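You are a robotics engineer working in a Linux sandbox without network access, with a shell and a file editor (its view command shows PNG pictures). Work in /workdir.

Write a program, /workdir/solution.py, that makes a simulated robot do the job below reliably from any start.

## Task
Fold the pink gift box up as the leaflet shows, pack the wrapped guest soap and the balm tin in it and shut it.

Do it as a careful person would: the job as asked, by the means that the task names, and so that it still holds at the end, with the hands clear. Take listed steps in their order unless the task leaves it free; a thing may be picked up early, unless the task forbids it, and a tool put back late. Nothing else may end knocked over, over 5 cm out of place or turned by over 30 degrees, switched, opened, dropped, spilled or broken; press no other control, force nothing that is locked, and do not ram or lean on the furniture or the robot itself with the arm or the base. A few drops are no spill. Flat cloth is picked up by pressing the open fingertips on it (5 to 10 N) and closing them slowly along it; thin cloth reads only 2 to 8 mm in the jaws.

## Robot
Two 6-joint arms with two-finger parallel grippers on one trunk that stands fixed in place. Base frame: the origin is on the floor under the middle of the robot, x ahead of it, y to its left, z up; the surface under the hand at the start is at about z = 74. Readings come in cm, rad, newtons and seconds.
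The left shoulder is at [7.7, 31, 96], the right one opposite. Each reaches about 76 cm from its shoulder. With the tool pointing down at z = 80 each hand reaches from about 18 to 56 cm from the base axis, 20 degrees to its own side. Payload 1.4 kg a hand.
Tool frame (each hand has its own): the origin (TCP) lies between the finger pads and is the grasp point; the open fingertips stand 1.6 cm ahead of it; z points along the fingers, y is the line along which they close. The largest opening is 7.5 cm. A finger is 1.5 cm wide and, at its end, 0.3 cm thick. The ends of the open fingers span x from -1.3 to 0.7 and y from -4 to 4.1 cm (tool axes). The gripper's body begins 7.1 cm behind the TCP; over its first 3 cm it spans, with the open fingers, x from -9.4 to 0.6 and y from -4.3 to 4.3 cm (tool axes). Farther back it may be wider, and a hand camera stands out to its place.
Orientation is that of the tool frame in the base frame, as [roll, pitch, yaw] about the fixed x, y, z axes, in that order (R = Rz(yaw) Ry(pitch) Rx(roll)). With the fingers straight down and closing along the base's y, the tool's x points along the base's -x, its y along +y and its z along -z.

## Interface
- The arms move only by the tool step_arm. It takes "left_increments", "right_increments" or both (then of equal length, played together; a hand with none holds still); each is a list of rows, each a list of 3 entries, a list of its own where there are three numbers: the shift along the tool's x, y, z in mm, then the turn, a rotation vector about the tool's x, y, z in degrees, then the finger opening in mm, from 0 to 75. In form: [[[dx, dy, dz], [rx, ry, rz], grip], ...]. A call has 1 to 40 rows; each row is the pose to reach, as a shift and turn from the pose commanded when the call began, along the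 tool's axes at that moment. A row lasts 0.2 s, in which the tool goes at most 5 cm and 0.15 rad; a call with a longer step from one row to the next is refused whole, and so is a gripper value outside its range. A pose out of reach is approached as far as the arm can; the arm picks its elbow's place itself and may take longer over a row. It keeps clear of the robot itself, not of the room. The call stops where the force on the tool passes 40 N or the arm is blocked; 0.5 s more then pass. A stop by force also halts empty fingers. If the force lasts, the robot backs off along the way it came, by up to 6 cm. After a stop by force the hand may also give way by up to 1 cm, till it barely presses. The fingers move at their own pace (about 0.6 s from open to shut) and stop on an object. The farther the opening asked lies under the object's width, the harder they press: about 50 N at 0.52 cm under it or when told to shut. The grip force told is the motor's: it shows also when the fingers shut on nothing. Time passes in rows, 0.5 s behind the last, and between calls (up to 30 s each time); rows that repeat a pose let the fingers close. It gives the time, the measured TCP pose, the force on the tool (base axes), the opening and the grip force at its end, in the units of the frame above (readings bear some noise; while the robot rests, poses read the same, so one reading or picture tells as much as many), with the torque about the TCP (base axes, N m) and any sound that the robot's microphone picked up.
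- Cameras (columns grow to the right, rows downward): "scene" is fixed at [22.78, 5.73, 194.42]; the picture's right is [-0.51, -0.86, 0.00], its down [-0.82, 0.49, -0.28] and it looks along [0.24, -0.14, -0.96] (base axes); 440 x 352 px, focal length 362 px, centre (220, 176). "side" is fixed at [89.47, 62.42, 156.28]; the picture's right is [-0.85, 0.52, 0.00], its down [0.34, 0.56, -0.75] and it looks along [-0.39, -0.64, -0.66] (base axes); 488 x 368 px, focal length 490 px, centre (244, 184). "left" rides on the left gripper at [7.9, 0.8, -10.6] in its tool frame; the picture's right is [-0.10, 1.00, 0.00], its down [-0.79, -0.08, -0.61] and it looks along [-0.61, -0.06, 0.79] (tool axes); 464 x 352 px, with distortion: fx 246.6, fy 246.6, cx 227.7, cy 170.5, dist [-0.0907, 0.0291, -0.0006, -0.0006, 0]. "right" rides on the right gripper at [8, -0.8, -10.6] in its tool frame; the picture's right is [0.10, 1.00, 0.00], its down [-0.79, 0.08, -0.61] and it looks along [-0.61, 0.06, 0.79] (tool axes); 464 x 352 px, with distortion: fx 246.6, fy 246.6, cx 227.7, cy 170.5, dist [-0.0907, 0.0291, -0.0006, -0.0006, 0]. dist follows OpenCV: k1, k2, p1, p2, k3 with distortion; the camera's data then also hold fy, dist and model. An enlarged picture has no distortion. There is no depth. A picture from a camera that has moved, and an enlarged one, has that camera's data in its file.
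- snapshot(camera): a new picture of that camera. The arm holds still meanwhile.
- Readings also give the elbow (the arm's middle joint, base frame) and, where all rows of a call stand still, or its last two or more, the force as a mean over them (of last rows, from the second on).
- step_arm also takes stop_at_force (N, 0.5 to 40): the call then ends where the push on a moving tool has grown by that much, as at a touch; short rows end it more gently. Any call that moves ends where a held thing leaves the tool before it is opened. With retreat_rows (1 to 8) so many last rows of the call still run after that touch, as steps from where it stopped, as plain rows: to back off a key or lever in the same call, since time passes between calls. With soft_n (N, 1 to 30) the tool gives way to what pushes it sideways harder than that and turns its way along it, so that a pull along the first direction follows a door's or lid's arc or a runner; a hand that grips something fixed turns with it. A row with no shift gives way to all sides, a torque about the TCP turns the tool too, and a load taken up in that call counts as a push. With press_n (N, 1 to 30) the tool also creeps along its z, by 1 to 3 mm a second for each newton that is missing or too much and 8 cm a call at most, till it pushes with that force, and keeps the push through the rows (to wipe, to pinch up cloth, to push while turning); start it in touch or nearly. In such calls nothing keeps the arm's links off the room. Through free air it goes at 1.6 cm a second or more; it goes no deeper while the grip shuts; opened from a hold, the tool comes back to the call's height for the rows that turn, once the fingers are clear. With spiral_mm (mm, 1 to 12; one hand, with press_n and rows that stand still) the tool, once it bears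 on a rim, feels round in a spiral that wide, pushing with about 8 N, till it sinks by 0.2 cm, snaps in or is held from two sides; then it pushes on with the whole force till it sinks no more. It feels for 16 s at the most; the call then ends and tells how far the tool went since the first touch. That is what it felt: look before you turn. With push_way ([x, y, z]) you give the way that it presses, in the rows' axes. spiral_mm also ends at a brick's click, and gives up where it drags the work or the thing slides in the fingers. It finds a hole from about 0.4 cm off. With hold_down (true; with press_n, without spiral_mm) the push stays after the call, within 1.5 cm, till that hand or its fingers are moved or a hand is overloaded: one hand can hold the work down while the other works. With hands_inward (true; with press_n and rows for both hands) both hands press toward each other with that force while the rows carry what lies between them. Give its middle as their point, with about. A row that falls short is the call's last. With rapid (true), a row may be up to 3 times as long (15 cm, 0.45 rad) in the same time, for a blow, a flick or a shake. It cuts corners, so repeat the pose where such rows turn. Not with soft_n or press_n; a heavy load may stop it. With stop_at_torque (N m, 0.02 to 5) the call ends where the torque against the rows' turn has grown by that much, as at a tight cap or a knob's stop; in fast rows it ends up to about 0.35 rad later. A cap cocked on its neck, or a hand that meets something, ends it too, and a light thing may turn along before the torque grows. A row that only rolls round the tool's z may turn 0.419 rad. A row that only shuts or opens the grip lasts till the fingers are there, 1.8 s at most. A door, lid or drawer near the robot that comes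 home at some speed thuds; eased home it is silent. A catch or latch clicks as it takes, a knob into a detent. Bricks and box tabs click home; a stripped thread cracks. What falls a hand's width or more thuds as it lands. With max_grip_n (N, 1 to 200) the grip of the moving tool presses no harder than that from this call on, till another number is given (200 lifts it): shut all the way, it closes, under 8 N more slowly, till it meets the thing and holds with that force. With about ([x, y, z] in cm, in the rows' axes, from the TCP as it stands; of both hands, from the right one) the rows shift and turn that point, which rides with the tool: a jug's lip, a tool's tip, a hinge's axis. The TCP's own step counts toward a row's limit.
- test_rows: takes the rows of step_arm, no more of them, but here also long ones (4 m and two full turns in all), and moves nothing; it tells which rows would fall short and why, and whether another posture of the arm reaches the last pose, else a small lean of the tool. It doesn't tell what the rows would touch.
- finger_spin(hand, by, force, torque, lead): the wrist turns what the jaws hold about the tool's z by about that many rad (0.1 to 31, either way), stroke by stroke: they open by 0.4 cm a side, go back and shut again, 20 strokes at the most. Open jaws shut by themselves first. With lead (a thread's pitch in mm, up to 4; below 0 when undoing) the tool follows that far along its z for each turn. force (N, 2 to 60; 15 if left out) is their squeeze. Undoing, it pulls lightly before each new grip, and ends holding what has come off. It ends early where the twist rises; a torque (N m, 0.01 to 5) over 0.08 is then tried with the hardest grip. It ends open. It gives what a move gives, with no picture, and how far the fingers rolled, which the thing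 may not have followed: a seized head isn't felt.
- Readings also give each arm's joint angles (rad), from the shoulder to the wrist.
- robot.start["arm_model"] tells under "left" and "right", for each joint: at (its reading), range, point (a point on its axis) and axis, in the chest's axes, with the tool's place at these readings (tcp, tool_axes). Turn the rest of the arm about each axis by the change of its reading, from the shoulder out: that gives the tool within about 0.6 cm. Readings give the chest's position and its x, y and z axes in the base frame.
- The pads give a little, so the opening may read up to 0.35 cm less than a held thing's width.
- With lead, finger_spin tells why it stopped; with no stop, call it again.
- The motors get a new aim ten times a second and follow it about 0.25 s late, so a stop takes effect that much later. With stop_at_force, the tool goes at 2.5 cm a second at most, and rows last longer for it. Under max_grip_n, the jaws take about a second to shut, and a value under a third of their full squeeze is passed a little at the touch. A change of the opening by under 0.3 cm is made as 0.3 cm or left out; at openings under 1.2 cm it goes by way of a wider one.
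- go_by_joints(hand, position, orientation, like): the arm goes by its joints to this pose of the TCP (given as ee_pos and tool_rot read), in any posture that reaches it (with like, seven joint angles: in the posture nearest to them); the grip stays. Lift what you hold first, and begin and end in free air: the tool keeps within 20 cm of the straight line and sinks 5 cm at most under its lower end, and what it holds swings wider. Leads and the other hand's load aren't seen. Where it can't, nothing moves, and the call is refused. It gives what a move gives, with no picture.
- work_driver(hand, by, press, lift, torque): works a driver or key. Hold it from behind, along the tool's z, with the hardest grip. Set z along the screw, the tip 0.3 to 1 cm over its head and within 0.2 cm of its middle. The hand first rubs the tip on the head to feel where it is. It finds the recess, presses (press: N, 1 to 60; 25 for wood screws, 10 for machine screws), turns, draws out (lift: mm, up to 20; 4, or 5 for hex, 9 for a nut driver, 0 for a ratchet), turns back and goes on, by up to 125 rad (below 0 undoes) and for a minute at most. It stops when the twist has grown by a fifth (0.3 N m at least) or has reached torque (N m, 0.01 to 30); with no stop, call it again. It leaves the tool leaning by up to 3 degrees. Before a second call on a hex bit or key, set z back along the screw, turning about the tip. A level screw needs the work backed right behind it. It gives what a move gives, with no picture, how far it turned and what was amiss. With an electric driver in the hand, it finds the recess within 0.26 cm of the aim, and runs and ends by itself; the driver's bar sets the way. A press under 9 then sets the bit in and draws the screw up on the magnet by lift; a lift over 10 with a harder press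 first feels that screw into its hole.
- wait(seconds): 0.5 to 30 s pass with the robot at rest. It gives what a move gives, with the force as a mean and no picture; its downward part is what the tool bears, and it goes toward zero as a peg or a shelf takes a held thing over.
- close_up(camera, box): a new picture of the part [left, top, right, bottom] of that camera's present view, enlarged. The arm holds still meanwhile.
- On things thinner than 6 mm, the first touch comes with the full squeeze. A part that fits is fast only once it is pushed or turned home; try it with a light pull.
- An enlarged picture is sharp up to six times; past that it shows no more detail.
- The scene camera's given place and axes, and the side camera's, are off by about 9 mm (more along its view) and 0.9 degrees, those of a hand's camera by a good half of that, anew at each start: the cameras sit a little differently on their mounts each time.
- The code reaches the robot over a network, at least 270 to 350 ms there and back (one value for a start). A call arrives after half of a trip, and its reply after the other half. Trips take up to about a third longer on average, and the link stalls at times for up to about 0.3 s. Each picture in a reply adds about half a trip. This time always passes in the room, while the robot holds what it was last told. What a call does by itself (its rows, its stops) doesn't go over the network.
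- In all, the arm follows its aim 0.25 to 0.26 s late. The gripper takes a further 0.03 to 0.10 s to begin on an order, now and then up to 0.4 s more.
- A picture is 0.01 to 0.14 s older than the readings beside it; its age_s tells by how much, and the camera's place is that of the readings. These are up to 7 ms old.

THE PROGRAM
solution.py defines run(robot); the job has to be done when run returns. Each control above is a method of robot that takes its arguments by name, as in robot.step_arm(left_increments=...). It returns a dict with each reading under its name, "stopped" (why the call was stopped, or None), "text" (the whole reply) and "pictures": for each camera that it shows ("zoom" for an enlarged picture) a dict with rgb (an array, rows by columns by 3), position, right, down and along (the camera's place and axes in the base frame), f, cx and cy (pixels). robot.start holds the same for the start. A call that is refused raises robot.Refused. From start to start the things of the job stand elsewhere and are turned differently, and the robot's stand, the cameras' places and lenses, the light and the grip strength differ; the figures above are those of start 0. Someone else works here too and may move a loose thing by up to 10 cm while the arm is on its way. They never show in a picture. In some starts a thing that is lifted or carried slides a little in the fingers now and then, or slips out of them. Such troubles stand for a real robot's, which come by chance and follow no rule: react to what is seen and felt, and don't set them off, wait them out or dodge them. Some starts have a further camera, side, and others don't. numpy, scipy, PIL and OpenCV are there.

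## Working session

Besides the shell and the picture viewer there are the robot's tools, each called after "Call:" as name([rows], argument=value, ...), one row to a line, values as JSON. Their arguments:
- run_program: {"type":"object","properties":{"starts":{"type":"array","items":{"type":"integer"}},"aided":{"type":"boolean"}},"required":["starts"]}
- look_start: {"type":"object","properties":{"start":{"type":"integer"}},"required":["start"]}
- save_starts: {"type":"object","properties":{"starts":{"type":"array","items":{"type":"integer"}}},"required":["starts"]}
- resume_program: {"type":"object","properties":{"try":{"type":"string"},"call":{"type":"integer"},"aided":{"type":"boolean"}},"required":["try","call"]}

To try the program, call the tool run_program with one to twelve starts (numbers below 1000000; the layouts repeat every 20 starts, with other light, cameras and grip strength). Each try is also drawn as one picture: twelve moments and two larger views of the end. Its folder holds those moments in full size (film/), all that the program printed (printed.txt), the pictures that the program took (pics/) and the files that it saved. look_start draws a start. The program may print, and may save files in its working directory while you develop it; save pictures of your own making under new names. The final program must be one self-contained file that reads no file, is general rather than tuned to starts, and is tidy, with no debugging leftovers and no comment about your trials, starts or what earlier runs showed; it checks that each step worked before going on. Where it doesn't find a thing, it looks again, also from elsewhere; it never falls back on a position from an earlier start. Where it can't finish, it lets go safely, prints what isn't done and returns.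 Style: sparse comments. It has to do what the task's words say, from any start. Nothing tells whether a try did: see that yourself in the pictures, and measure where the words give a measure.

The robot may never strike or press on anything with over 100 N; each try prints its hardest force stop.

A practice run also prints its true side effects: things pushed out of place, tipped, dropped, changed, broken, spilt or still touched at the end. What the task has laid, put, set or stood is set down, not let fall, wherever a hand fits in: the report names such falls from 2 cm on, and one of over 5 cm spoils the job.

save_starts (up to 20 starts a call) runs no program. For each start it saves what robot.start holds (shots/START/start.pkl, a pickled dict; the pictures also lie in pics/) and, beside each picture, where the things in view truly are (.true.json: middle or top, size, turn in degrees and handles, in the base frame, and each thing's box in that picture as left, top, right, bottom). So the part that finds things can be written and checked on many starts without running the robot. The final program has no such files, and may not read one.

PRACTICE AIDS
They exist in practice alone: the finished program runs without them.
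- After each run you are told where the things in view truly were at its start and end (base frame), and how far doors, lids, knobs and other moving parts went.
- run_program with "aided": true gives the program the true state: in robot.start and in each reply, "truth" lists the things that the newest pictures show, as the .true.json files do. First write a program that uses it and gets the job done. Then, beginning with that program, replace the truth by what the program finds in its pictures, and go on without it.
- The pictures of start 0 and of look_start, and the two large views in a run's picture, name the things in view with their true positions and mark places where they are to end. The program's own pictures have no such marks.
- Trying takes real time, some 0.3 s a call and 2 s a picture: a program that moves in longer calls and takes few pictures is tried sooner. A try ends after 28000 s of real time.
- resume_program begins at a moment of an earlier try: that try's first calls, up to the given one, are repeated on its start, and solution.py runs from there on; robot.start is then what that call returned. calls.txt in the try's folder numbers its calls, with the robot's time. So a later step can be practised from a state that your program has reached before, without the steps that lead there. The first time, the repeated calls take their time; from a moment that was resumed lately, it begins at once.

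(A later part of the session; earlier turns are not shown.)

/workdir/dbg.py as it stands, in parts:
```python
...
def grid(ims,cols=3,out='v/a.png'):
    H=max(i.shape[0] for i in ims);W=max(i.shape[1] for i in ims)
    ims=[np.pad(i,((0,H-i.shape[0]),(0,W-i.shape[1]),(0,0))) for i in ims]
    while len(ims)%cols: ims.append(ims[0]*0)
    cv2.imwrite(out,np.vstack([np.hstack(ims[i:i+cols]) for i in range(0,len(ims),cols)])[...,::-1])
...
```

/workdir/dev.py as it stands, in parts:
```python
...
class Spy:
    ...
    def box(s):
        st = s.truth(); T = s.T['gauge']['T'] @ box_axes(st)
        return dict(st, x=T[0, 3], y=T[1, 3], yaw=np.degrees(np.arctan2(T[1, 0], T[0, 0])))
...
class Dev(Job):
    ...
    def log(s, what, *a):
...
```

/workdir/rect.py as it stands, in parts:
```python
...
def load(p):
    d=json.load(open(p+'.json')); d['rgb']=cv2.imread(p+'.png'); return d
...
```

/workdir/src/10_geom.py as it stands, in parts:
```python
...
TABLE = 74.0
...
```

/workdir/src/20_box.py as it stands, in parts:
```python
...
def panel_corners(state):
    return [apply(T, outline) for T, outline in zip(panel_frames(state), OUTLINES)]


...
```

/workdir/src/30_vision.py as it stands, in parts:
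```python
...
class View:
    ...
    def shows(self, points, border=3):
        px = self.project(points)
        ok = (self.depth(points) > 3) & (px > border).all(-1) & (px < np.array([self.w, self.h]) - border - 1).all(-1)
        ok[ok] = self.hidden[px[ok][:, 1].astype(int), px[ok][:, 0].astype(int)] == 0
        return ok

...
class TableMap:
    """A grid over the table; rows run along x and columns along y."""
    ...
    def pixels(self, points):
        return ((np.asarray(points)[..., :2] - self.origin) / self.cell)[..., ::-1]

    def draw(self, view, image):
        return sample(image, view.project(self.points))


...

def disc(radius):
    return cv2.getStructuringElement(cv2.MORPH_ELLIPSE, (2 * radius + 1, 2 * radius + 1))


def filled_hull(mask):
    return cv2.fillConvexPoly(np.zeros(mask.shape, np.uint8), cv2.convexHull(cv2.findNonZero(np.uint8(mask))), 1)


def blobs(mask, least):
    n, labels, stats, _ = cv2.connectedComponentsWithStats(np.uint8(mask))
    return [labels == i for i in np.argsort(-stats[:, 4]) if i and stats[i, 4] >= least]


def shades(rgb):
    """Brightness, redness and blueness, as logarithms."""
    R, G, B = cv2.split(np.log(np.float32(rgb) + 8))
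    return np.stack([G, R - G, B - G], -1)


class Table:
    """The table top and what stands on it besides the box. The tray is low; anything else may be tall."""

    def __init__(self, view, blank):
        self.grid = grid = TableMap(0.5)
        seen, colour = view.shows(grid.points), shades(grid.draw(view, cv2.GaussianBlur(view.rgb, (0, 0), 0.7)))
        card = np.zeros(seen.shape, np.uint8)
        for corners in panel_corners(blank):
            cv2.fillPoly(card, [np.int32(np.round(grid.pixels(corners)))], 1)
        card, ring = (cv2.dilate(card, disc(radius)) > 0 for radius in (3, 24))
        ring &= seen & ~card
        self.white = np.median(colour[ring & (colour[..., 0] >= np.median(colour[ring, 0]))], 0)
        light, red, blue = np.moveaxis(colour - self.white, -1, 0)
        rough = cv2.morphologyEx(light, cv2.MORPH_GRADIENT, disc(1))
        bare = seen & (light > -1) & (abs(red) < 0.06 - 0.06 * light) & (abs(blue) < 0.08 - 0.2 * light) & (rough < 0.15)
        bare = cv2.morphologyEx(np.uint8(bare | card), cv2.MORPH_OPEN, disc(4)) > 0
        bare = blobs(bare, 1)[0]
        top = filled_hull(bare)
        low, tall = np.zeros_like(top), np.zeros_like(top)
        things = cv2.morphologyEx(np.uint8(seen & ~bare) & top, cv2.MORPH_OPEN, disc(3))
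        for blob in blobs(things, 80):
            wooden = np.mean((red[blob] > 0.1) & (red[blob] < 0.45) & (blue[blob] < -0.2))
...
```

```bash
cd /workdir && cat src/70_job.py dev.py mk.sh env.py; cat ex/e32.py ex/e18.py
```

```text
def paced(poses, grips):
    """Steps at an even pace along a row of poses."""
    time = np.cumsum([0] + [row_count(A, B, 3.5, 7) + 1e-6 for A, B in zip(poses, poses[1:])])
    marks = np.interp(np.linspace(0, time[-1], int(time[-1]) + 2)[1:], time, np.arange(len(time))) - 1e-9
    return [Step(blend(poses[int(m)], poses[int(m) + 1], m % 1), grips[int(m) + 1]) for m in marks]


class Job:
    def __init__(self, rig, state):
        self.rig, self.state, self.holds = rig, state, {}
        self.left, self.right = rig.arms

    def in_the_way(self, arm):
        other = self.rig.other(arm)
        return swept(other, [other.step])

    def go(self, arm, goal):
        """Takes a hand through the air to a step."""
        for margin in 0.5, 1.5, 2.5:
            grip, others = min(arm.step.grip, goal.grip), self.in_the_way(arm) + (0, 0, 0, margin)
            leave, across, arrive = route(arm, arm.step, goal, grip, self.state, others)
            rows = paced(leave + across + arrive[:1], [arm.step.grip] * len(leave) + [grip] * (len(across) - 1) + [goal.grip] * 2)
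            if self.rig.play({arm: rows + rows[-1:] * 2}, free=True) and self.settle(arm, arrive[1:], goal):
                return
        raise Trouble('the %s arm could not get where it was sent' % arm.name)

    def settle(self, arm, poses, goal):
        for _ in range(3):
            if not poses and norm((arm.now() - goal.pose)[:3, 3]) < 0.3:
                break
            if not self.rig.move({arm: [Step(T, goal.grip) for T in poses or [goal.pose]]}, free=True):
                return False
            self.log('settle', arm.now() - goal.pose)
            poses = []
        return True

    def rest(self, *arms):
        for arm in arms:
            goal = self.rig.rest_pose(arm)
            if norm(goal.pose - arm.step.pose) > 1:
                self.go(arm, goal)

    def between(self, goal, count):
        way = {key: goal[key] - self.state[key] for key in goal}
        return [{**self.state, **{key: self.state[key] + t * d for key, d in way.items()}} for t in np.linspace(0, 1, count)]

    def drag(self, goal):
        """Slides the blank toward the goal with a fingertip of each hand."""
        states = self.between(goal, 3 + int(abs(goal['yaw'] - self.state['yaw']) / 15))
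        spots = np.array([(0, 19), (0, -19), (0, 12), (0, -12), (0, 0), (-9, 11), (-9, -11), (-9, 0),
                          (9, 11), (9, -11), (9, 0), (18, 4), (18, -4), (26, 0)])
        spots = spots[spots[:, 0] <= (0 if self.state.get('back', 0) > 5 else 30)]
        tracks = np.array([apply(box_axes(state), np.c_[spots, np.zeros(len(spots))]) for state in states])
        awkward = [np.maximum(0, norm(tracks - arm.shoulder, axis=-1).max(0) - 60) + np.maximum(0, 27 - tracks[..., 0].min(0))
                   for arm in self.rig.arms]
        apart = tracks[:, :, None] - tracks[:, None]
        score = (2 * np.minimum(norm(apart[0], axis=-1), 26) + np.minimum(apart[..., 1].min(0), 16)
                 - 3 * (awkward[0][:, None] + awkward[1]))
        best = (-np.inf, None)
        for pair in np.argsort(-score, axis=None)[:4]:
            paths, others, least = {}, None, np.inf
            for arm, i in zip(self.rig.arms, np.unravel_index(pair, score.shape)):
                paths[arm], room = choose(arm, drag_ways(states, spots[i]), others)
                others, least = swept(arm, paths[arm][::2]), min(least, room.min())
            best = max(best, (least, paths), key=lambda option: option[0])
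            self.log('drag', spots[list(np.unravel_index(pair, score.shape))], least)
            if least > 0.7:
                break
        self.gather({arm: path[0] for arm, path in best[1].items()})
        self.rig.move(best[1], pace=1.0)

    def gather(self, goals):
        """Takes the hands to their steps, one after the other."""
        first, second = goals
        if robot_room(first, goals[first].pose[None], goals[first].grip, self.in_the_way(first))[2] < 1:
            self.rest(second)
        for arm in first, second:
            self.go(arm, goals[arm])

    def carry(self, goal):
        """Slides the box toward the goal by its front wall, as far as one grip will do."""
        states = self.between({**goal, 'front': 90}, 3 + int(abs(goal['yaw'] - self.state['yaw']) / 15))
        poses = np.array([np.concatenate([wall_grips(state, v) for v in (-4, 0, 4)]) for state in states])
        options = []
        for arm in self.rig.arms:
            room = np.array([rooms(arm, p, 2.5, [state]) for p, state in zip(poses, states)])
            room = np.minimum.accumulate(np.minimum(room, rooms(arm, poses[0] @ shift(z=-4), 2.5, states[:1])))
            worth = np.arange(len(states))[:, None] / len(states) - 3 * strain(room.transpose(1, 0, 2))
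            n, i = np.unravel_index(np.argmax(worth[1:]), worth[1:].shape)
            options.append((worth[n + 1, i], arm, poses[:n + 2, i]))
        _, arm, poses = max(options, key=lambda option: option[0])
        self.rest(self.rig.other(arm))
        self.go(arm, Step(poses[0] @ shift(z=-4), 2.5))
        self.rig.move({arm: [Step(poses[0], 2.5)]}, pace=1.0)
        self.rig.move({arm: [Step(poses[0], 0)]}, hold=4)
        self.rig.move({arm: [Step(T) for T in poses]}, pace=1.2, turn=4, hold=2)
        self.rig.move({arm: [Step(poses[-1], 2.5)]}, hold=3)
        self.rig.move({arm: [Step(poses[-1] @ shift(z=-4))]})

    def plan(self, worker, ways, spots, held=None, force=17.0):
        """The worker's steps and the step of the other hand, which holds the box down during the first so many."""
        holder = self.rig.other(worker)
        steps, room = choose(worker, ways)
        states = list({tuple(round(way.states[0].get(name, 0) / 25) for name in NAMES): way.states[0]
                       for way in sorted(ways[:held], key=lambda way: sum(way.states[0].values()))}.values())
        hold = hold_way(states, spots, force) if np.ndim(spots) == 2 else pinch_way(states, spots, force)
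        (hold,), hold_room = choose(holder, [hold], swept(worker, steps[:held]))
        return steps, hold, np.r_[room, hold_room]

    def begin(self, worker, ways, spots, held=None, force=17.0):
        """Plans a piece of work, brings both hands to it and holds the box down; returns the worker's steps."""
        holder = self.rig.other(worker)
        steps, hold, room = self.plan(worker, ways, spots, held, force)
        self.log('plan', room)
        if np.ndim(spots) == 2:
            path = [Step(shift(z=2.5) @ hold.pose, 0), Step(hold.pose), hold]
            self.leave = path[1::-1]
        else:
            T = on_panel(self.state, 'front', 0, 0) @ inv(on_panel({**self.state, 'front': 92}, 'front', 0, 0)) @ hold.pose
            path = [Step(T @ shift(z=-4), 2.5), Step(T), *[Step(T, 0)] * 4, Step(hold.pose), hold]
            self.leave = [Step(hold.pose), *[Step(hold.pose, 2)] * 3, Step(hold.pose @ shift(z=-4))]
        self.gather({holder: path[0], worker: steps[0]})
        self.rig.move({holder: path[1:]}, pace=0.8)
        self.holds = {holder: hold}
        return steps[1:]

    def follow(self, worker, steps, pace=0.8, feel=False):
        """Plays the worker's steps; with feel, its push grows where the hand lags and shrinks where it leads."""
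        scale = 1.0
        for i, step in enumerate(steps):
            step = Step(step.pose, step.grip, scale * step.force, scale * step.torque)
            level = step.force * (1, 1, 0)
            brace = -level * max(0, 1 - 4 / (norm(level) + 1e-6))
            paths = {holder: [hold.push(brace, hold.pose[:3, 3])] for holder, hold in self.holds.items()}
            if not self.rig.move({worker: [step], **paths}, pace=pace, hold=0):
                self.back_off()
                raise Trouble('a move was cut short')
            self.log('step', worker, i, step)
            if feel and norm(step.force) > 1:
                way = step.force / norm(step.force)
                lead = (worker.told(step.pose, step.force, step.torque) - worker.told(step.pose, 0 * UP, 0 * UP))[:3, 3]
                lag = (step.pose - worker.now())[:3, 3] @ way
                scale = np.clip(scale + 0.5 * lag / max(lead @ way, 1.5), 0.6, 1.4)

    def let_go(self):
        for holder in self.holds:
            self.rig.move({holder: self.leave})
        self.holds = {}

    def work(self, worker, ways, spots, pace=0.8, feel=False):
        self.follow(worker, self.begin(worker, ways, spots), pace, feel)
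        self.let_go()

    def crease_wall(self, worker, name, spots):
        """Presses a raised wall nearly flat, so that it stays upright."""
        over, flat = wall_ways(self.state, name)
        steps = self.begin(worker, over + flat, spots, len(over), 13)
        self.follow(worker, steps[:-len(flat)], feel=True)
        self.let_go()
        self.state = over[-1].states[0]
        self.rest(self.rig.other(worker))
        self.follow(worker, steps[-len(flat):])

    def roll_side(self, worker, k, first):
        """Rolls a raised side over its ears and eases its tabs into the slots; the first side needs the walls stood up."""
        upright = {**self.state, 'front': 90, 'back': 90}
        before = upright_ways({**self.state, 'front': 90}, k) if first else []
        steps = self.begin(worker, before + roll_ways(upright, k), -k * np.array([2, 4, 6]), force=14)
        if before:
            self.follow(worker, steps[:len(before) - 1], 0.6)
            self.state = upright
            self.go(worker, steps[len(before) - 1])
        self.follow(worker, steps[len(before):], 0.6)
        self.ease_tabs(worker, steps[-1].pose)
        self.let_go()

    def ease_tabs(self, worker, T):
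        """Pinches a rolled wall shut and slackens the pinch, so that the tabs can drop."""
        for slack in 0.06, 0.1, 0.16:
            self.rig.play({worker: [Step(T, 0)] * 5})
            self.log('ease', worker)
            self.rig.play({worker: [Step(T, worker.width + slack, -2 * UP)] * 7})
            self.log('ease', worker)
        self.rig.move({worker: [*[Step(T, 2.8)] * 3, Step(shift(z=6.5) @ T)]})

    def lock_side(self, worker, k):
        """Presses a rolled wall down; True if its tabs clicked home."""
        (press,), _ = choose(worker, [strip_way(self.state, k)], self.in_the_way(worker))
        self.go(worker, Step(shift(z=1.5) @ press.pose, 0))
        self.rig.heard = ''
        for share in 0.2, 0.65, 0.9, 1.1:
            self.rig.move({worker: [Step(press.pose), Step(press.pose, 0, share * press.force)][share > 0.2:]}, pace=0.7)
            self.log('ease', worker)
            if self.rig.heard.count('click') > 1:
                break
        self.rig.move({worker: [Step(press.pose), Step(shift(z=3) @ press.pose)]})
        return 'click' in self.rig.heard

    def back_off(self):
        """Takes both hands clear after a motion was cut short."""
        paths, self.holds = {}, {}
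        for arm in self.rig.arms:
            arm.forget_aim()
            paths[arm] = [Step(T) for T in way_out(arm, arm.step.pose, arm.step.grip, self.state, self.in_the_way(arm))]
        self.rig.move(paths, hold=3)
        for arm in self.rig.arms:
            arm.forget_aim()
# ---- development harness (not part of the final program)
import pickle, os, sys, time
np.set_printoptions(precision=2, suppress=True, linewidth=170)
class Spy:
    def __init__(s, robot):
        s._r = robot; s.start = robot.start; s.Refused = robot.Refused; s.n = 0; s.T = {}; s.log = []; s.clock = 0; s.seen(robot.start)
    def seen(s, r):
        for t in r.get('truth', []) or []: s.T[t['name'].replace('pink gift box', 'box').strip()] = dict(t, n=s.n)
        s.clock = r.get('clock', s.clock)
    def __getattr__(s, name):
        def f(**kw):
            r = getattr(s._r, name)(**kw); s.n += 1; s.seen(r); s.last = r
            if name in ('step_arm', 'wait'):
                for l in r['text'].split('\n'):
                    if l.strip() and not l.startswith(('clock', 'left_', 'right_', 'chest', 'right joints', 'left joints')) and 'so far' not in l: print(f' [{s.n}]>>', l.replace('out of reach, approached as far as the arm can','OOR').replace('; the commanded pose is now the measured one','')[:110])
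            return r
        return f
    def angles(s):
        short = lambda k: k[4:].replace('left ', 'L').replace('right ', 'R').replace(' wall', '').replace('wall ', '').replace('front ear', 'fe').replace('back ear', 'be').replace('lid ', '').replace(' flap', '')
        return ' '.join(f"{short(k)}={t['now']:.0f}" + ('?' if t['n'] < s.n - 1 else '') for k, t in s.T.items() if 'now' in t and abs(t['now']) > .7)
    def truth(s):
        b = s.T['box']; st = dict(x=b['centre'][0], y=b['centre'][1], yaw=wrap(b['yaw'] + 90))
        for k, t in s.T.items():
            if 'now' in t:
                w = k[4:].split(); side = {'left': 'L', 'right': 'R'}.get(w[0], '')
                if side: w = w[1:]
                nm = ' '.join(w[:2]) if 'ear' in w else 'top' if 'top' in w else 'wing' if 'wing' in w else 'tuck' if 'tuck' in w else w[0]
                if nm + side in PANELS: st[nm + side] = t['now']
        F = panel_frames(dict(st, x=0, y=0, yaw=0)); A = [0j]; B = [complex(*b['centre'][:2])]
        for k, i, c in (('lid', 'lid', (17.92, 0)), ('left inner wall', 'innerL', (0, 19.66)), ('right inner wall', 'innerR', (0, -19.66)), ('left outer wall', 'outerL', (0, 12.24)), ('right outer wall', 'outerR', (0, -12.24)), ('front wall', 'front', (-9.05, 0)), ('back wall', 'back', (9.05, 0))):
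            t = s.T.get('box ' + k)
            if t and t['n'] == b['n'] and i in ('outerL', 'outerR', 'front', 'back'): A.append(complex(*apply(F[NAMES.index(i)], (*c, 0))[:2])); B.append(complex(*t['centre'][:2]))
        if len(A) > 2:
            A = np.array(A); B = np.array(B); r = np.sum((B - B.mean()) * np.conj(A - A.mean())); st['yaw'] += np.clip(wrap(np.degrees(np.angle(r)) - st['yaw']), -.5, .5)
        return st
    def box(s):
        st = s.truth(); T = s.T['gauge']['T'] @ box_axes(st)
        return dict(st, x=T[0, 3], y=T[1, 3], yaw=np.degrees(np.arctan2(T[1, 0], T[0, 0])))
    def set_gauge(s, box): s.T['gauge'] = dict(T=box_axes(box) @ inv(box_axes(s.truth())))
def freeze(o):
    d = dict(o.__dict__); d.pop('robot', None); d.pop('rig', None); return d
def checkpoint(name, rig, **extra):
    arms = [dict(freeze(a), step=a.step.__dict__) for a in rig.arms]
    d = {k: v for k, v in freeze(rig).items() if k not in ('left', 'right', 'arms')}
    pickle.dump(dict(arms=arms, rig=d, extra=extra, n=rig.robot.n, T=rig.robot.T), open(f'ck_{name}.pkl', 'wb'))
    print(f'## checkpoint {name} call {rig.robot.n} t={rig.robot.clock:.0f}')
def restore(path, robot):
    c = pickle.load(open(path, 'rb')); rig = Rig.__new__(Rig); rig.__dict__.update(c['rig']); rig.robot = robot
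    arms = []
    for d in c['arms']:
        a = Arm.__new__(Arm); a.__dict__.update(d); a.step = Step(**a.step); a.skews = np.cross(np.eye(3), a.axes[:, None]); arms.append(a)
    rig.left, rig.right = rig.arms = tuple(arms); robot.n = c['n']; robot.T = {**c['T'], **robot.T}
    return rig, c['extra']
def tipin(arm, state): return (inv(box_axes(state)) @ arm.now())[:3, 3]
def fmt(st): return ' '.join(f'{k}={v:.1f}' if k in ('x', 'y', 'yaw') else f'{k}={v:.0f}' for k, v in st.items() if abs(v) > .7)
def tell(steps, room, state=None, every=1):
    B = inv(box_axes(state)) if state else np.eye(4)
    for s, r in list(zip(steps, room))[::every]:
        T = B @ s.pose; z = T[:3, 2]; tilt = np.degrees(np.arccos(-z[2])); az = np.degrees(np.arctan2(z[1], z[0]))
        S = (rz(az) @ ry(-tilt) @ DOWN).T @ T[:3, :3]
        print('  p%5.1f%6.1f%5.1f az%5.0f tilt%3.0f spin%5.0f' % (*T[:3, 3], az, tilt, np.degrees(np.arctan2(S[1, 0], S[0, 0]))), np.minimum(r, 2).round(1))
class FakeRobot:
    def __init__(s, st): s.start = st

class Dev(Job):
    watch = ()
    def log(s, what, *a):
        if what == 'drag': print('drag%.1f' % a[1], end=' ')
        elif what == 'settle':
            if s.loud: print('<%.1f %.1f %.1f>' % tuple(a[0][:3, 3]), end='')
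        elif what == 'ease': print('{' + '/'.join('%.0f' % s.rig.robot.truth().get(k, 0) for k in s.watch[:3]) + ' w%.2f z%.1f}' % (a[0].width, tipin(a[0], s.state)[2]), end='')
        elif what == 'angle': print('[%.0f r%.1f]' % a, end=' ')
        elif what == 'plan': print('room', a[0][:-1].min(0).round(1), 'hold', a[0][-1].round(1)); s.line = ''
        else:
            arm, i, step = a; t = s.rig.robot.truth(); B = inv(box_axes(s.state)); e = (B @ arm.now() - B @ step.pose)[:3, 3]
            print('/'.join('%.0f' % t.get(k, 0) if abs(t.get(k, 0)) > 6 else '%.1f' % t.get(k, 0) for k in s.watch) + ('(%.1f,%.1f,%.1f)' % tuple(e) if norm(e) > s.quiet else ''), end=' ')
            if s.loud:
                b = s.rig.robot.box(); print('| w', tipin(arm, b).round(1), arm.force.round(0), *[('h', tipin(h, b).round(1), h.force.round(0)) for h in s.holds][:1] and ['h', tipin(list(s.holds)[0], b).round(2), list(s.holds)[0].force.round(0)], 'box %.1f %.1f %.0f' % tuple(b[k] - s.state[k] for k in ('x', 'y', 'yaw')))
    quiet = .7; loud = False
    def see(s, tag=''):
        old = s.state; s.state = s.rig.robot.box(); print('\n=>', tag, ' '.join(f'{k}={v:.1f}' if k in ('x', 'y', 'yaw') else f'{k}={v:.0f}' for k, v in s.state.items() if abs(v - old.get(k, 0)) > (.3 if k in 'xy' else 1.5)))
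    def bring(s, how, **goal):
        for _ in range(4):
            if max(abs(goal[k] - s.state[k]) / w for k, w in (('x', 2), ('y', 2), ('yaw', 7))) < 1: break
            how(goal); s.see()
    def ck(s, name): checkpoint(name, s.rig)
def resume(robot, path):
    robot = Spy(robot); rig, ex = restore(glob.glob('/workdir/runs/' + path)[-1], robot); return robot, rig, Dev(rig, robot.box())
import glob
#!/bin/bash
# mk.sh [experiment]: build solution.py
if [ -z "$1" ]; then cat src/*.py > solution.py; else cat src/[1-8]*.py dev.py ex/$1.py > solution.py; fi
python -m py_compile solution.py
import glob,pickle,json,time,re,os,sys
for f in sorted(glob.glob('/workdir/src/[1-8]*.py')): exec(open(f).read())
exec(open('/workdir/dbg.py').read()); exec(open('/workdir/dev.py').read())
S0=pickle.load(open('/workdir/shots/0/start.pkl','rb'))
def run(robot):
    robot,rig,job=resume(robot,'070_start4/ck_t.pkl'); L,R=rig.arms; job.quiet=1.0
    job.watch=('lid','tuck','back')
    job.work(R,tuck_in_ways(job.state,2),rim_spots(1)); job.see()
    job.rest(L,R); rig.look_down(np.array([39,-20,80.]),30); robot.wait(seconds=20); job.see()
def run(robot):
    robot=Spy(robot); rig,ex=restore('/workdir/runs/012_start4/ck_cal.pkl',robot); robot.set_gauge(ex['box'])
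    job=Dev(rig,robot.box()); L,R=rig.arms; job.see(); job.quiet=1.0
    for goal in (dict(x=38,y=-24,yaw=-50),dict(x=39,y=-20,yaw=-100),dict(x=39,y=-15,yaw=-100)):
        for _ in range(2):
            if max(abs(goal[k]-job.state[k])/w for k,w in (('x',1.5),('y',1.5),('yaw',5)))<1: break
            job.drag(goal); job.see()
    job.ck('drag')
    job.watch=('front',)
    job.work(L,raise_ways(job.state,'front',60),[(u,v,0) for u in (-2,0,2) for v in (-4,0,4)]); job.see(); job.ck('f1')
    job.watch=('back','lid','tuck')
    job.work(R,raise_ways(job.state,'back'),[(0,0,0),(-2,0,0),(-3.5,0,0.02)]); job.see(); job.ck('b1')
    if job.state['back']<30: return
    job.watch=('back',)
    job.work(R,push_ways(job.state,'back',(10.9,0),148,12),[(-2,0,0),(-3,0,0.02),(-2,5,0.02),(-2,-5,0.02)]); job.see(); job.ck('b2')
```

```bash
cd /workdir && for e in e19 e20 e21 e22 e23 e24 e25 e26 e27 e28 e29 e30 e31; do echo "# $e"; cat ex/$e.py; done 2>/dev/null | head -150; cat t28.py; cat dbg.py; cat mont.py; python -c "
import json
d=json.load(open('shots/4/pics/000_scene.true.json'))
for t in d['things']: 
    if 'gift box' not in t['name'] or t['name']=='pink gift box': print(t)
"
```

```text
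# e19
def run(robot):
    robot,rig,job=resume(robot,'039_start4/ck_drag.pkl'); L,R=rig.arms; job.quiet=1.0
    job.watch=('back','lid')
    job.work(R,raise_ways(job.state,'back'),[(0,0,0),(-2,0,0),(-3.5,0,0.02)]); job.see(); job.ck('b1')
    if job.state['back']<30: return
    job.watch=('back',)
    w=push_ways(job.state,'back',(10.9,0),(60,80,100,115,130,140,148),12)
    job.work(R,w,[(u,v,0) for u in (-3,-3.8) for v in (-5,-2,2)],len(w)-6); job.see(); job.ck('b2')
    job.watch=('front',)
    job.work(L,raise_ways(job.state,'front'),[(u,v,0) for u in (-2,0,2) for v in (-4,0,4)]); job.see(); job.ck('f1')
    if job.state['front']<30: return
    w=push_ways(job.state,'front',(-10.9,-3),(60,80,100,115,130,140,148),12)
    job.work(L,w,[(u,v,0) for u in (1.5,3) for v in (-5,-2,2)],len(w)-6); job.see(); job.ck('f2')
    job.rest(R); job.carry(L,dict(x=38,y=-21,yaw=0)); job.see(); job.ck('B')
# e20
def run(robot):
    robot,rig,job=resume(robot,'043_start4/ck_f1.pkl'); L,R=rig.arms; job.quiet=1.0
    goal=dict(x=40,y=-13,yaw=-62)
    for _ in range(2):
        if max(abs(goal[k]-job.state[k])/w for k,w in (('x',2),('y',2),('yaw',7)))<1: break
        job.drag(goal); job.see()
    job.watch=('front',)
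    job.work(L,raise_ways(job.state,'front'),[(u,-2,0) for u in (-2,0,2.5)]); job.see(); job.ck('f1')
    if job.state['front']<30: return
    w=push_ways(job.state,'front',(-10.9,3),(60,80,100,115,130,140,148),14)
    job.work(L,w,[(u,-3,0) for u in (1,2.5)],len(w)-6); job.see(); job.ck('f2')
    job.rest(R); job.carry(L,dict(x=38,y=-21,yaw=0)); job.see(); job.ck('B')
# e21
def run(robot):
    robot,rig,job=resume(robot,'044_start4/ck_f2.pkl'); L,R=rig.arms; job.quiet=1.2
    job.bring(job.carry,x=38,y=-21,yaw=0); job.ck('B')
    for k,w in ((1,L),(-1,R)):
        S=SIDES[k]; sp=[(u,-k*v,0) for u in (-2,0) for v in (2,5)]
        for nm,u in (('front ear',-7.65),('back ear',7.65)):
            job.watch=(nm+S,nm.split()[0])
            job.work(w,push_ways(job.state,nm+S,(u,12.5*k),(25,50,75,100,125,150)),sp); job.see()
    job.ck('ears'); job.rest(L,R); robot.snapshot(camera='side')
# e22
def run(robot):
    robot,rig,job=resume(robot,'045_start4/ck_ears.pkl'); L,R=rig.arms; job.quiet=1.2
    k,w=1,L
    S=SIDES[k]; sp=[(u,-k*v,0) for u in (-2,0) for v in (2,5)]
    job.watch=('outerL','topL','innerL')
    job.work(w,raise_ways(job.state,'outer'+S,100),sp); job.see(); job.ck('s1')
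    if job.state['outerL']<25: return
    job.watch=('outerL','topL','innerL','back','front')
    job.work(w,roll_ways(job.state,k),sp,pace=.6); job.see(); job.ck('s2'); job.rest(L,R); robot.close_up(camera='side',box=[200,80,360,220])
# e23
def run(robot):
    robot,rig,job=resume(robot,'040_start4/ck_b1.pkl'); L,R=rig.arms; job.quiet=1.0
    job.watch=('back',)
    w=push_ways(job.state,'back',(11.6,0),(60,80,100,115,130,140,148),12)
    job.work(R,w[:-4],[(u,v,0) for u in (-3,-3.8) for v in (-5,-2,2)],len(w)-6); job.ck('b148')
    rot=R.step.pose[:3,:3]
    for F in (20,24,28,32,35):
        st=robot.box(); a=st['back']+2; T=on_panel(dict(st,back=a),'back',11.7,0); p=apply(T,(0,0,-.25)); d=T[:3,2]-UP; d/=norm(d)
        ok=rig.move({R:[Step(pose(rot,p),0,F*d)]},hold=3); st=robot.box()
        print('\n',F,'%.1f ear %.1f'%(st['back'],st['back earL']),(inv(on_panel(st,'back',5.65,0))@R.now())[:3,3],R.force,rot[:,2],end='')
        if not ok: break
    job.state=robot.box(); a=job.state['back']
    for t in (1,.75,.5,.25,0):
        T=on_panel(dict(job.state,back=a-60*(1-t)),'back',11.4,0); d=T[:3,2]-UP*t; d/=norm(d)
        rig.move({R:[Step(pose(rot@ry(0),apply(T,(0,0,-.3))),0,4*t*d)]})
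    rig.move({R:[Step(pose(rot,apply(T,(0,0,-3))),0)]}); job.see()
# e24
def run(robot):
    robot,rig,job=resume(robot,'040_start4/ck_b1.pkl'); L,R=rig.arms; job.quiet=1.0
    job.watch=('back',)
    job.crease_wall(R,'back',floor_spots((-3.2,-3.9),(-4,-1,2))); job.see(); job.ck('b2')
    job.bring(job.drag,x=41,y=-13,yaw=-62); job.ck('A2')
    job.watch=('front',)
    job.work(L,raise_ways(job.state,'front'),floor_spots((-2,0,2.5),(-2,))); job.see(); job.ck('f1')
    if job.state['front']<30: return
    job.crease_wall(L,'front',floor_spots((1,2.5),(-3,))); job.see(); job.ck('f2')
# e25
def run(robot):
    robot,rig,job=resume(robot,'051_start4/ck_b2.pkl'); L,R=rig.arms; job.quiet=1.0
    job.bring(job.drag,x=41,y=-13,yaw=-62); job.ck('A2')
    job.watch=('front',)
    job.state['back']=min(job.state['back'],80)
    job.work(L,raise_ways(job.state,'front'),floor_spots((-2,0,2.5),(-2,))); job.see(); job.ck('f1')
    if job.state['front']<30: return
    job.state['back']=min(job.state['back'],80)
    job.crease_wall(L,'front',floor_spots((1,2.5),(-3,))); job.see(); job.ck('f2')
    job.bring(job.carry,x=38,y=-21,yaw=0); job.ck('B')
    for k,w in ((1,L),(-1,R)):
        S=SIDES[k]; sp=floor_spots((-2,0),(-2*k,-5*k))
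        for nm,u in (('front ear',-7.2),('back ear',7.2)):
            job.watch=(nm+S,nm.split()[0])
            job.work(w,push_ways(job.state,nm+S,(u,12.3*k),(0,25,50,75,100,120,140,155)),sp,feel=True); job.see()
    job.ck('ears'); job.rest(L,R); robot.snapshot(camera='side')
# e26
def run(robot):
    robot,rig,job=resume(robot,'053_start4/ck_s1.pkl'); L,R=rig.arms; job.quiet=1.0
    job.watch=('outerL','topL','innerL','back','front')
    job.roll_side(L,1); job.see(); job.ck('s2'); print(fmt(job.state)); job.rest(L,R); rig.look_down(np.array([39,-20,78.]),36)
# e27
def run(robot):
    robot,rig,job=resume(robot,'059_start4/ck_s3.pkl'); L,R=rig.arms
    def rep(tag):
        t=robot.truth(); print(tag,' '.join('%.1f'%t[k] for k in ('outerL','topL','innerL')),tipin(L,job.state))
    B=box_axes(job.state)
    rig.move({L:[Step(shift(z=7.5)@L.step.pose)]}); job.see(); B=box_axes(job.state)
    (s,),room=choose(L,[Way(any_turn(apply(B,(0,8.3,7.25))),[job.state],0,[(-30*UP,None)])]); tell([s],room,job.state); T=s.pose
    job.go(L,Step(shift(z=1.5)@T,0)); rig.move({L:[Step(T)]},pace=.7)
    for f in (3,6,10,18,28):
        rig.move({L:[Step(T,0,(0,0,-f))]},hold=2); rep('press %d'%f)
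    rig.move({L:[Step(T),Step(shift(z=3)@T)]}); rep('off'); job.see(); job.ck('s4')
    k,w=-1,R
    job.watch=('outerR',)
    job.work(w,raise_ways(job.state,'outerR',100),floor_spots((-2,0),(-2*k,-5*k))); job.see(); job.ck('s5')
# e28
def run(robot):
    robot,rig,job=resume(robot,'061_start4/ck_s7.pkl'); L,R=rig.arms; job.quiet=1.3
    for k,w in ((1,L),(-1,R)):
        job.watch=('wing'+SIDES[k],'lid')
        job.work(w,wing_ways(job.state,k),k*np.array([-5,-2.5,0]),feel=True); job.see()
    job.ck('w'); job.rest(L,R); rig.look_down(np.array([39,-20,80.]),36); job.ck('w2')
# e29
def run(robot):
    robot,rig,job=resume(robot,'063_start4/ck_w2.pkl'); L,R=rig.arms; job.quiet=1.0
    job.watch=('lid','tuck')
    job.work(R,lower_ways(job.state,2),rim_spots(1),feel=True); job.see(); job.ck('l'); job.loud=True
    job.work(R,tuck_ways(job.state,3),rim_spots(1),feel=True); job.see(); job.ck('t'); job.loud=False
    job.work(R,tuck_in_ways(job.state,3),rim_spots(1),feel=True); job.see(); job.ck('i')
    steps,room=choose(R,lid_ways(job.state),job.in_the_way(R)); job.go(R,steps[0]); job.follow(R,steps[1:]); job.see()
    job.rest(L,R); rig.look_down(np.array([39,-20,80.]),30); robot.wait(seconds=10); job.see()
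# e30
def run(robot):
    robot,rig,job=resume(robot,'066_start4/ck_l.pkl'); L,R=rig.arms; job.quiet=1.0
    job.watch=('lid','tuck')
    job.work(R,tuck_ways(job.state,3),rim_spots(1),feel=True); job.see(); job.ck('t')
    job.work(R,tuck_in_ways(job.state,3),rim_spots(1),feel=True); job.see(); job.ck('i')
    steps,room=choose(R,lid_ways(job.state),job.in_the_way(R)); job.go(R,steps[0]); job.follow(R,steps[1:]); job.see()
    job.rest(L,R); rig.look_down(np.array([39,-20,80.]),30); robot.wait(seconds=10); job.see()
# e31
def run(robot):
    global MOST_GIVE; MOST_GIVE=9
    robot=Spy(robot); rig=Rig(robot); L,R=rig.arms
    for (x,y,az,tilt,spin,lat) in ((42,48,0,10,0,0),(42,48,0,45,0,0),(42,48,-90,36,-72,0),(42,48,-90,36,-72,-.25),(42,48,-60,55,-60,0),(55,45,0,30,0,0)):
        T=pose(rz(az)@ry(-tilt)@rz(spin-az)@DOWN if 0 else rz(az)@ry(-tilt)@rz(spin)@DOWN,(x,y,TABLE))
        rig.travel({L:Step(shift(z=3)@T,0)},6); rig.move({L:[Step(T,0)]}); last=''
        for F in np.arange(8,37,2.):
            st=Step(T,0,(lat*F,0,-F)); aim=L.order(st); read=L.read; q=L.q
            e=twist(inv(read)@aim); dq=L.joints(aim@TIP)[0]-q
            line='F%.0f pos %.1f rot %.2f dq %s'%(F,norm(e[:3]),norm(e[3:]),dq.round(2))
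            if not rig.move({L:[st]},hold=3): break
            last=line
        print(last,'\n ->',line)
exec(open('env.py').read())
ims=[]
for s in range(20):
    S=pickle.load(open(f'shots/{s}/start.pkl','rb')); rig=Rig(FakeRobot(S)); v=View(rig.scene_picture,rig.scene_pose); v.hide(rig.left.hulls()+rig.right.hulls()+[BEAM],2)
    b,_=find_blank(v); t=Table(v,b); im=(t.grid.draw(v,v.rgb)*(.4+.6*v.shows(t.grid.points))[...,None]).astype(np.uint8)
    for m,c in zip(t.maps,((0,0,255),(0,255,0),(255,0,0))): im[abs(m)<.6]=c
    im=np.ascontiguousarray(im[::-1,::-1][10:190,30:290]); cv2.putText(im,str(s),(3,14),0,.5,(255,255,0),1); ims.append(im)
cv2.imwrite('v/a.png',np.vstack([np.hstack(ims[i:i+5]) for i in range(0,20,5)])[...,::-1])
import glob,pickle
def getlog(tag='-'):
    run=sorted(glob.glob('runs/*'))[-1] if tag=='-' else sorted(glob.glob(f'runs/{tag}*'))[-1]
    return pickle.load(open(glob.glob(run+'/**/log.pkl',recursive=True)[0],'rb'))
def true_state(things):
    T={t['name'].replace('pink gift box','box').strip():t for t in things}
    b=T['box']; c=np.array(b['centre']); yaw=b['yaw']+90
    ref={'left wall top':(0,15.98),'right wall top':(0,-15.98),'left outer wall':(0,12.24),'right outer wall':(0,-12.24),'back wall':(9.05,0),'front wall':(-9.05,0),'left back ear':(8.91,11),'right back ear':(8.91,-11),'left front ear':(-8.92,11),'right front ear':(-8.92,-11),'lid':(17.92,0),'left inner wall':(0,19.66),'right inner wall':(0,-19.66)}
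    A=[(0,0)];Bq=[c[:2]]
    for k,v in ref.items():
        if 'box '+k in T: A.append(v);Bq.append(T['box '+k]['centre'][:2])
    A=np.array(A)@[1,1j];Bq=np.array(Bq)@[1,1j]
    r=np.sum((Bq-Bq.mean())*np.conj(A-A.mean())); r/=abs(r); o=Bq.mean()-r*A.mean()
    return dict(x=o.real,y=o.imag,z=74.0,yaw=np.degrees(np.angle(r)))
def draw(view,rim=None,state=None,k=1):
    im=view.rgb.copy(); im[view.hidden>0]=im[view.hidden>0]//2+np.array([0,0,60],np.uint8)
    im=cv2.resize(im,None,fx=k,fy=k,interpolation=cv2.INTER_CUBIC)
    if rim is None and state is not None: rim=match_rim(view,state,3)
    if rim is not None:
        for p,w,o in zip(rim['px'],rim['weight'],rim['offset']):
            cv2.circle(im,tuple(np.round((p+.5)*k-.5).astype(int)),1,(0,255,0) if w>.3 and abs(o)<2 else (255,255,0),-1)
    return im
def grid(ims,cols=3,out='v/a.png'):
    H=max(i.shape[0] for i in ims);W=max(i.shape[1] for i in ims)
    ims=[np.pad(i,((0,H-i.shape[0]),(0,W-i.shape[1]),(0,0))) for i in ims]
    while len(ims)%cols: ims.append(ims[0]*0)
    cv2.imwrite(out,np.vstack([np.hstack(ims[i:i+cols]) for i in range(0,len(ims),cols)])[...,::-1])
def tool(r,h): return pose(Rot.from_euler('xyz',r[h+'_tool_rot']).as_matrix(),r[h+'_ee_pos'])
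import sys,glob,cv2,numpy as np,os
def mont(files,out='v/a.png',cols=4,w=440):
    ims=[]
    for f in files:
        im=cv2.imread(f); h=int(w*0.78)
        k=min(w/im.shape[1],h/im.shape[0]); im=cv2.resize(im,None,fx=k,fy=k,interpolation=cv2.INTER_CUBIC if k>1 else cv2.INTER_AREA)
        t=np.zeros((h,w,3),np.uint8); t[:im.shape[0],:im.shape[1]]=im[:h,:w]
        cv2.putText(t,os.path.basename(f)[:-4],(3,14),0,.5,(0,255,255),1); ims.append(t)
    while len(ims)%cols: ims.append(ims[0]*0)
    cv2.imwrite(out,np.vstack([np.hstack(ims[i:i+cols]) for i in range(0,len(ims),cols)]))
if __name__=='__main__':
    run=sys.argv[1]
    run=sorted(glob.glob('runs/*'))[-1] if run=='-' else sorted(glob.glob(f'runs/{run}*'))[-1]
    fs=[f for f in sorted(glob.glob(run+'/pics/*.png')) if not os.path.basename(f).startswith('000')]
    sel=sys.argv[2] if len(sys.argv)>2 else ':'
    fs=eval(f'fs[{sel}]') if ':' in sel else [fs[int(i)] for i in sel.split(',')]
    mont(fs,cols=int(sys.argv[3]) if len(sys.argv)>3 else 4,w=int(sys.argv[4]) if len(sys.argv)>4 else 400); print(run,len(fs))
{'name': 'pink gift box', 'centre': [32.2, -17.3, 74.1], 'size': [17.6, 11.3, 0.3], 'yaw': -93.0, 'tilt': 0, 'foot_top_z': [74.0, 74.3], 'box': [217, 168, 265, 224]}
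{'name': 'wrapped guest soap', 'centre': [43.8, 26.1, 75.4], 'size': [7.0, 4.5, 2.0], 'yaw': -95.0, 'tilt': 0, 'foot_top_z': [74.4, 76.4], 'box': [156, 300, 178, 329]}
{'name': 'balm tin', 'centre': [43.0, 16.8, 75.3], 'size': [5.0, 5.0, 1.8], 'yaw': -95.0, 'tilt': 0, 'foot_top_z': [74.4, 76.2], 'box': [171, 276, 187, 293]}
{'name': 'bamboo tray', 'centre': [43.4, 22.0, 74.6], 'size': [20.0, 12.0, 1.3], 'yaw': -95.0, 'tilt': 0, 'foot_top_z': [74.0, 75.3], 'box': [143, 264, 197, 340]}
```

```bash
cd /workdir && ls runs/072_start4 runs/072_start4/film; tail -5 runs/072_start4/calls.txt; ls runs/072_start4/pics | tail -8; du -sh runs; nproc
```

```text
runs/072_start4:
calls.txt
film
film.png
pics
printed.txt
solution.py

runs/072_start4/film:
00_1200s.png
01_1200s.png
02_1200s.png
03_1273s.png
04_1273s.png
05_1273s.png
06_1273s.png
07_1273s.png
08_1273s.png
09_1274s.png
10_1274s.png
11_1274s.png
531 1245.7 s step_arm
532 1246.9 s step_arm
533 1252.0 s step_arm
534 1252.4 s close_up
535 1273.4 s wait
612_zoom.json
612_zoom.png
619M	runs
2
```

```bash
cd /workdir && python - <<'E'
s=open('src/30_vision.py').read()
i=s.index('def disc(radius)')
s=s[:i].rstrip()+'''


def disc(radius):
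    return cv2.getStructuringElement(cv2.MORPH_ELLIPSE, (2 * radius + 1, 2 * radius + 1))


def filled_hull(mask):
    return cv2.fillConvexPoly(np.zeros(mask.shape, np.uint8), cv2.convexHull(cv2.findNonZero(np.uint8(mask))), 1)


def blobs(mask, least):
    n, labels, stats, _ = cv2.connectedComponentsWithStats(np.uint8(mask))
    return [labels == i for i in np.argsort(-stats[:, 4]) if i and stats[i, 4] >= least]


def shades(rgb):
    """Brightness, redness and blueness, as logarithms."""
    R, G, B = cv2.split(np.log(np.float32(rgb) + 8))
    return np.stack([G, R - G, B - G], -1)


class Table:
    """The table top and what stands on it besides the box. The tray is low; anything else may be tall."""

    def __init__(self, views, blank):
        self.grid = grid = TableMap(0.5)
        seen, colour = np.zeros(grid.points.shape[:2], bool), np.zeros(grid.points.shape, np.float32)
        for view in views:
            shown = view.shows(grid.points)
            colour[shown] = shades(grid.draw(view, cv2.GaussianBlur(view.rgb, (0, 0), 0.7)))[shown]
            seen |= shown
        card = np.zeros(seen.shape, np.uint8)
        for corners in panel_corners(blank):
            cv2.fillPoly(card, [np.int32(np.round(grid.pixels(corners)))], 1)
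        card, ring = (cv2.dilate(card, disc(radius)) > 0 for radius in (3, 24))
        seen &= ~card
        ring &= seen
        self.white = np.median(colour[ring & (colour[..., 0] >= np.median(colour[ring, 0]))], 0)
        light, red, blue = np.moveaxis(colour - self.white, -1, 0)
        rough = cv2.morphologyEx(light, cv2.MORPH_GRADIENT, disc(1))
        bare = seen & (light > -1) & (abs(red) < 0.06 - 0.06 * light) & (abs(blue) < 0.08 - 0.2 * light) & (rough < 0.15)
        bare = cv2.morphologyEx(np.uint8(bare), cv2.MORPH_OPEN, disc(3)) > 0
        bare = np.any([blob for blob in blobs(bare, 100) if (blob & ring).any() and np.median(light[blob]) > -0.5], 0)
        top = filled_hull(bare)
        low, tall = np.zeros_like(top), np.zeros_like(top)
        things = cv2.morphologyEx(np.uint8(seen & ~bare) & cv2.erode(top, disc(3)), cv2.MORPH_OPEN, disc(3))
        for blob in blobs(things, 120):
            wooden = np.mean((red[blob] > 0.1) & (red[blob] < 0.45) & (blue[blob] < -0.2))
            if grid.points[blob][:, 0].mean() > blank['x'] + 20:
                tall |= cv2.morphologyEx(np.uint8(blob), cv2.MORPH_CLOSE, disc(10))
            elif wooden > 0.15:
                low |= filled_hull(blob)
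        self.maps = [grid.cell * (cv2.distanceTransform(1 - mask, cv2.DIST_L2, 5) - cv2.distanceTransform(mask, cv2.DIST_L2, 5))
                     for mask in (top, low, tall)]

    def outside(self, which, points):
        """How far points lie outside the table top (0), the low things (1) or the tall ones (2)."""
        col, row = np.moveaxis(np.int32(self.grid.pixels(points) + 0.5), -1, 0)
        field = self.maps[which]
        return field[row.clip(0, field.shape[0] - 1), col.clip(0, field.shape[1] - 1)]

    def gap(self, points):
        height = points[..., 2] - TABLE
        low = np.hypot(np.maximum(self.outside(1, points), 0), np.maximum(height - 2.4, 0))
        return np.minimum(low, 0.93 * self.outside(2, points) + 0.37 * height)


'''
open('src/30_vision.py','w').write(s)
s=open('t28.py').read().replace('Table(v,b)','Table([v],b)'); open('t28.py','w').write(s)
E
python t28.py
```

```text
(no output)
```

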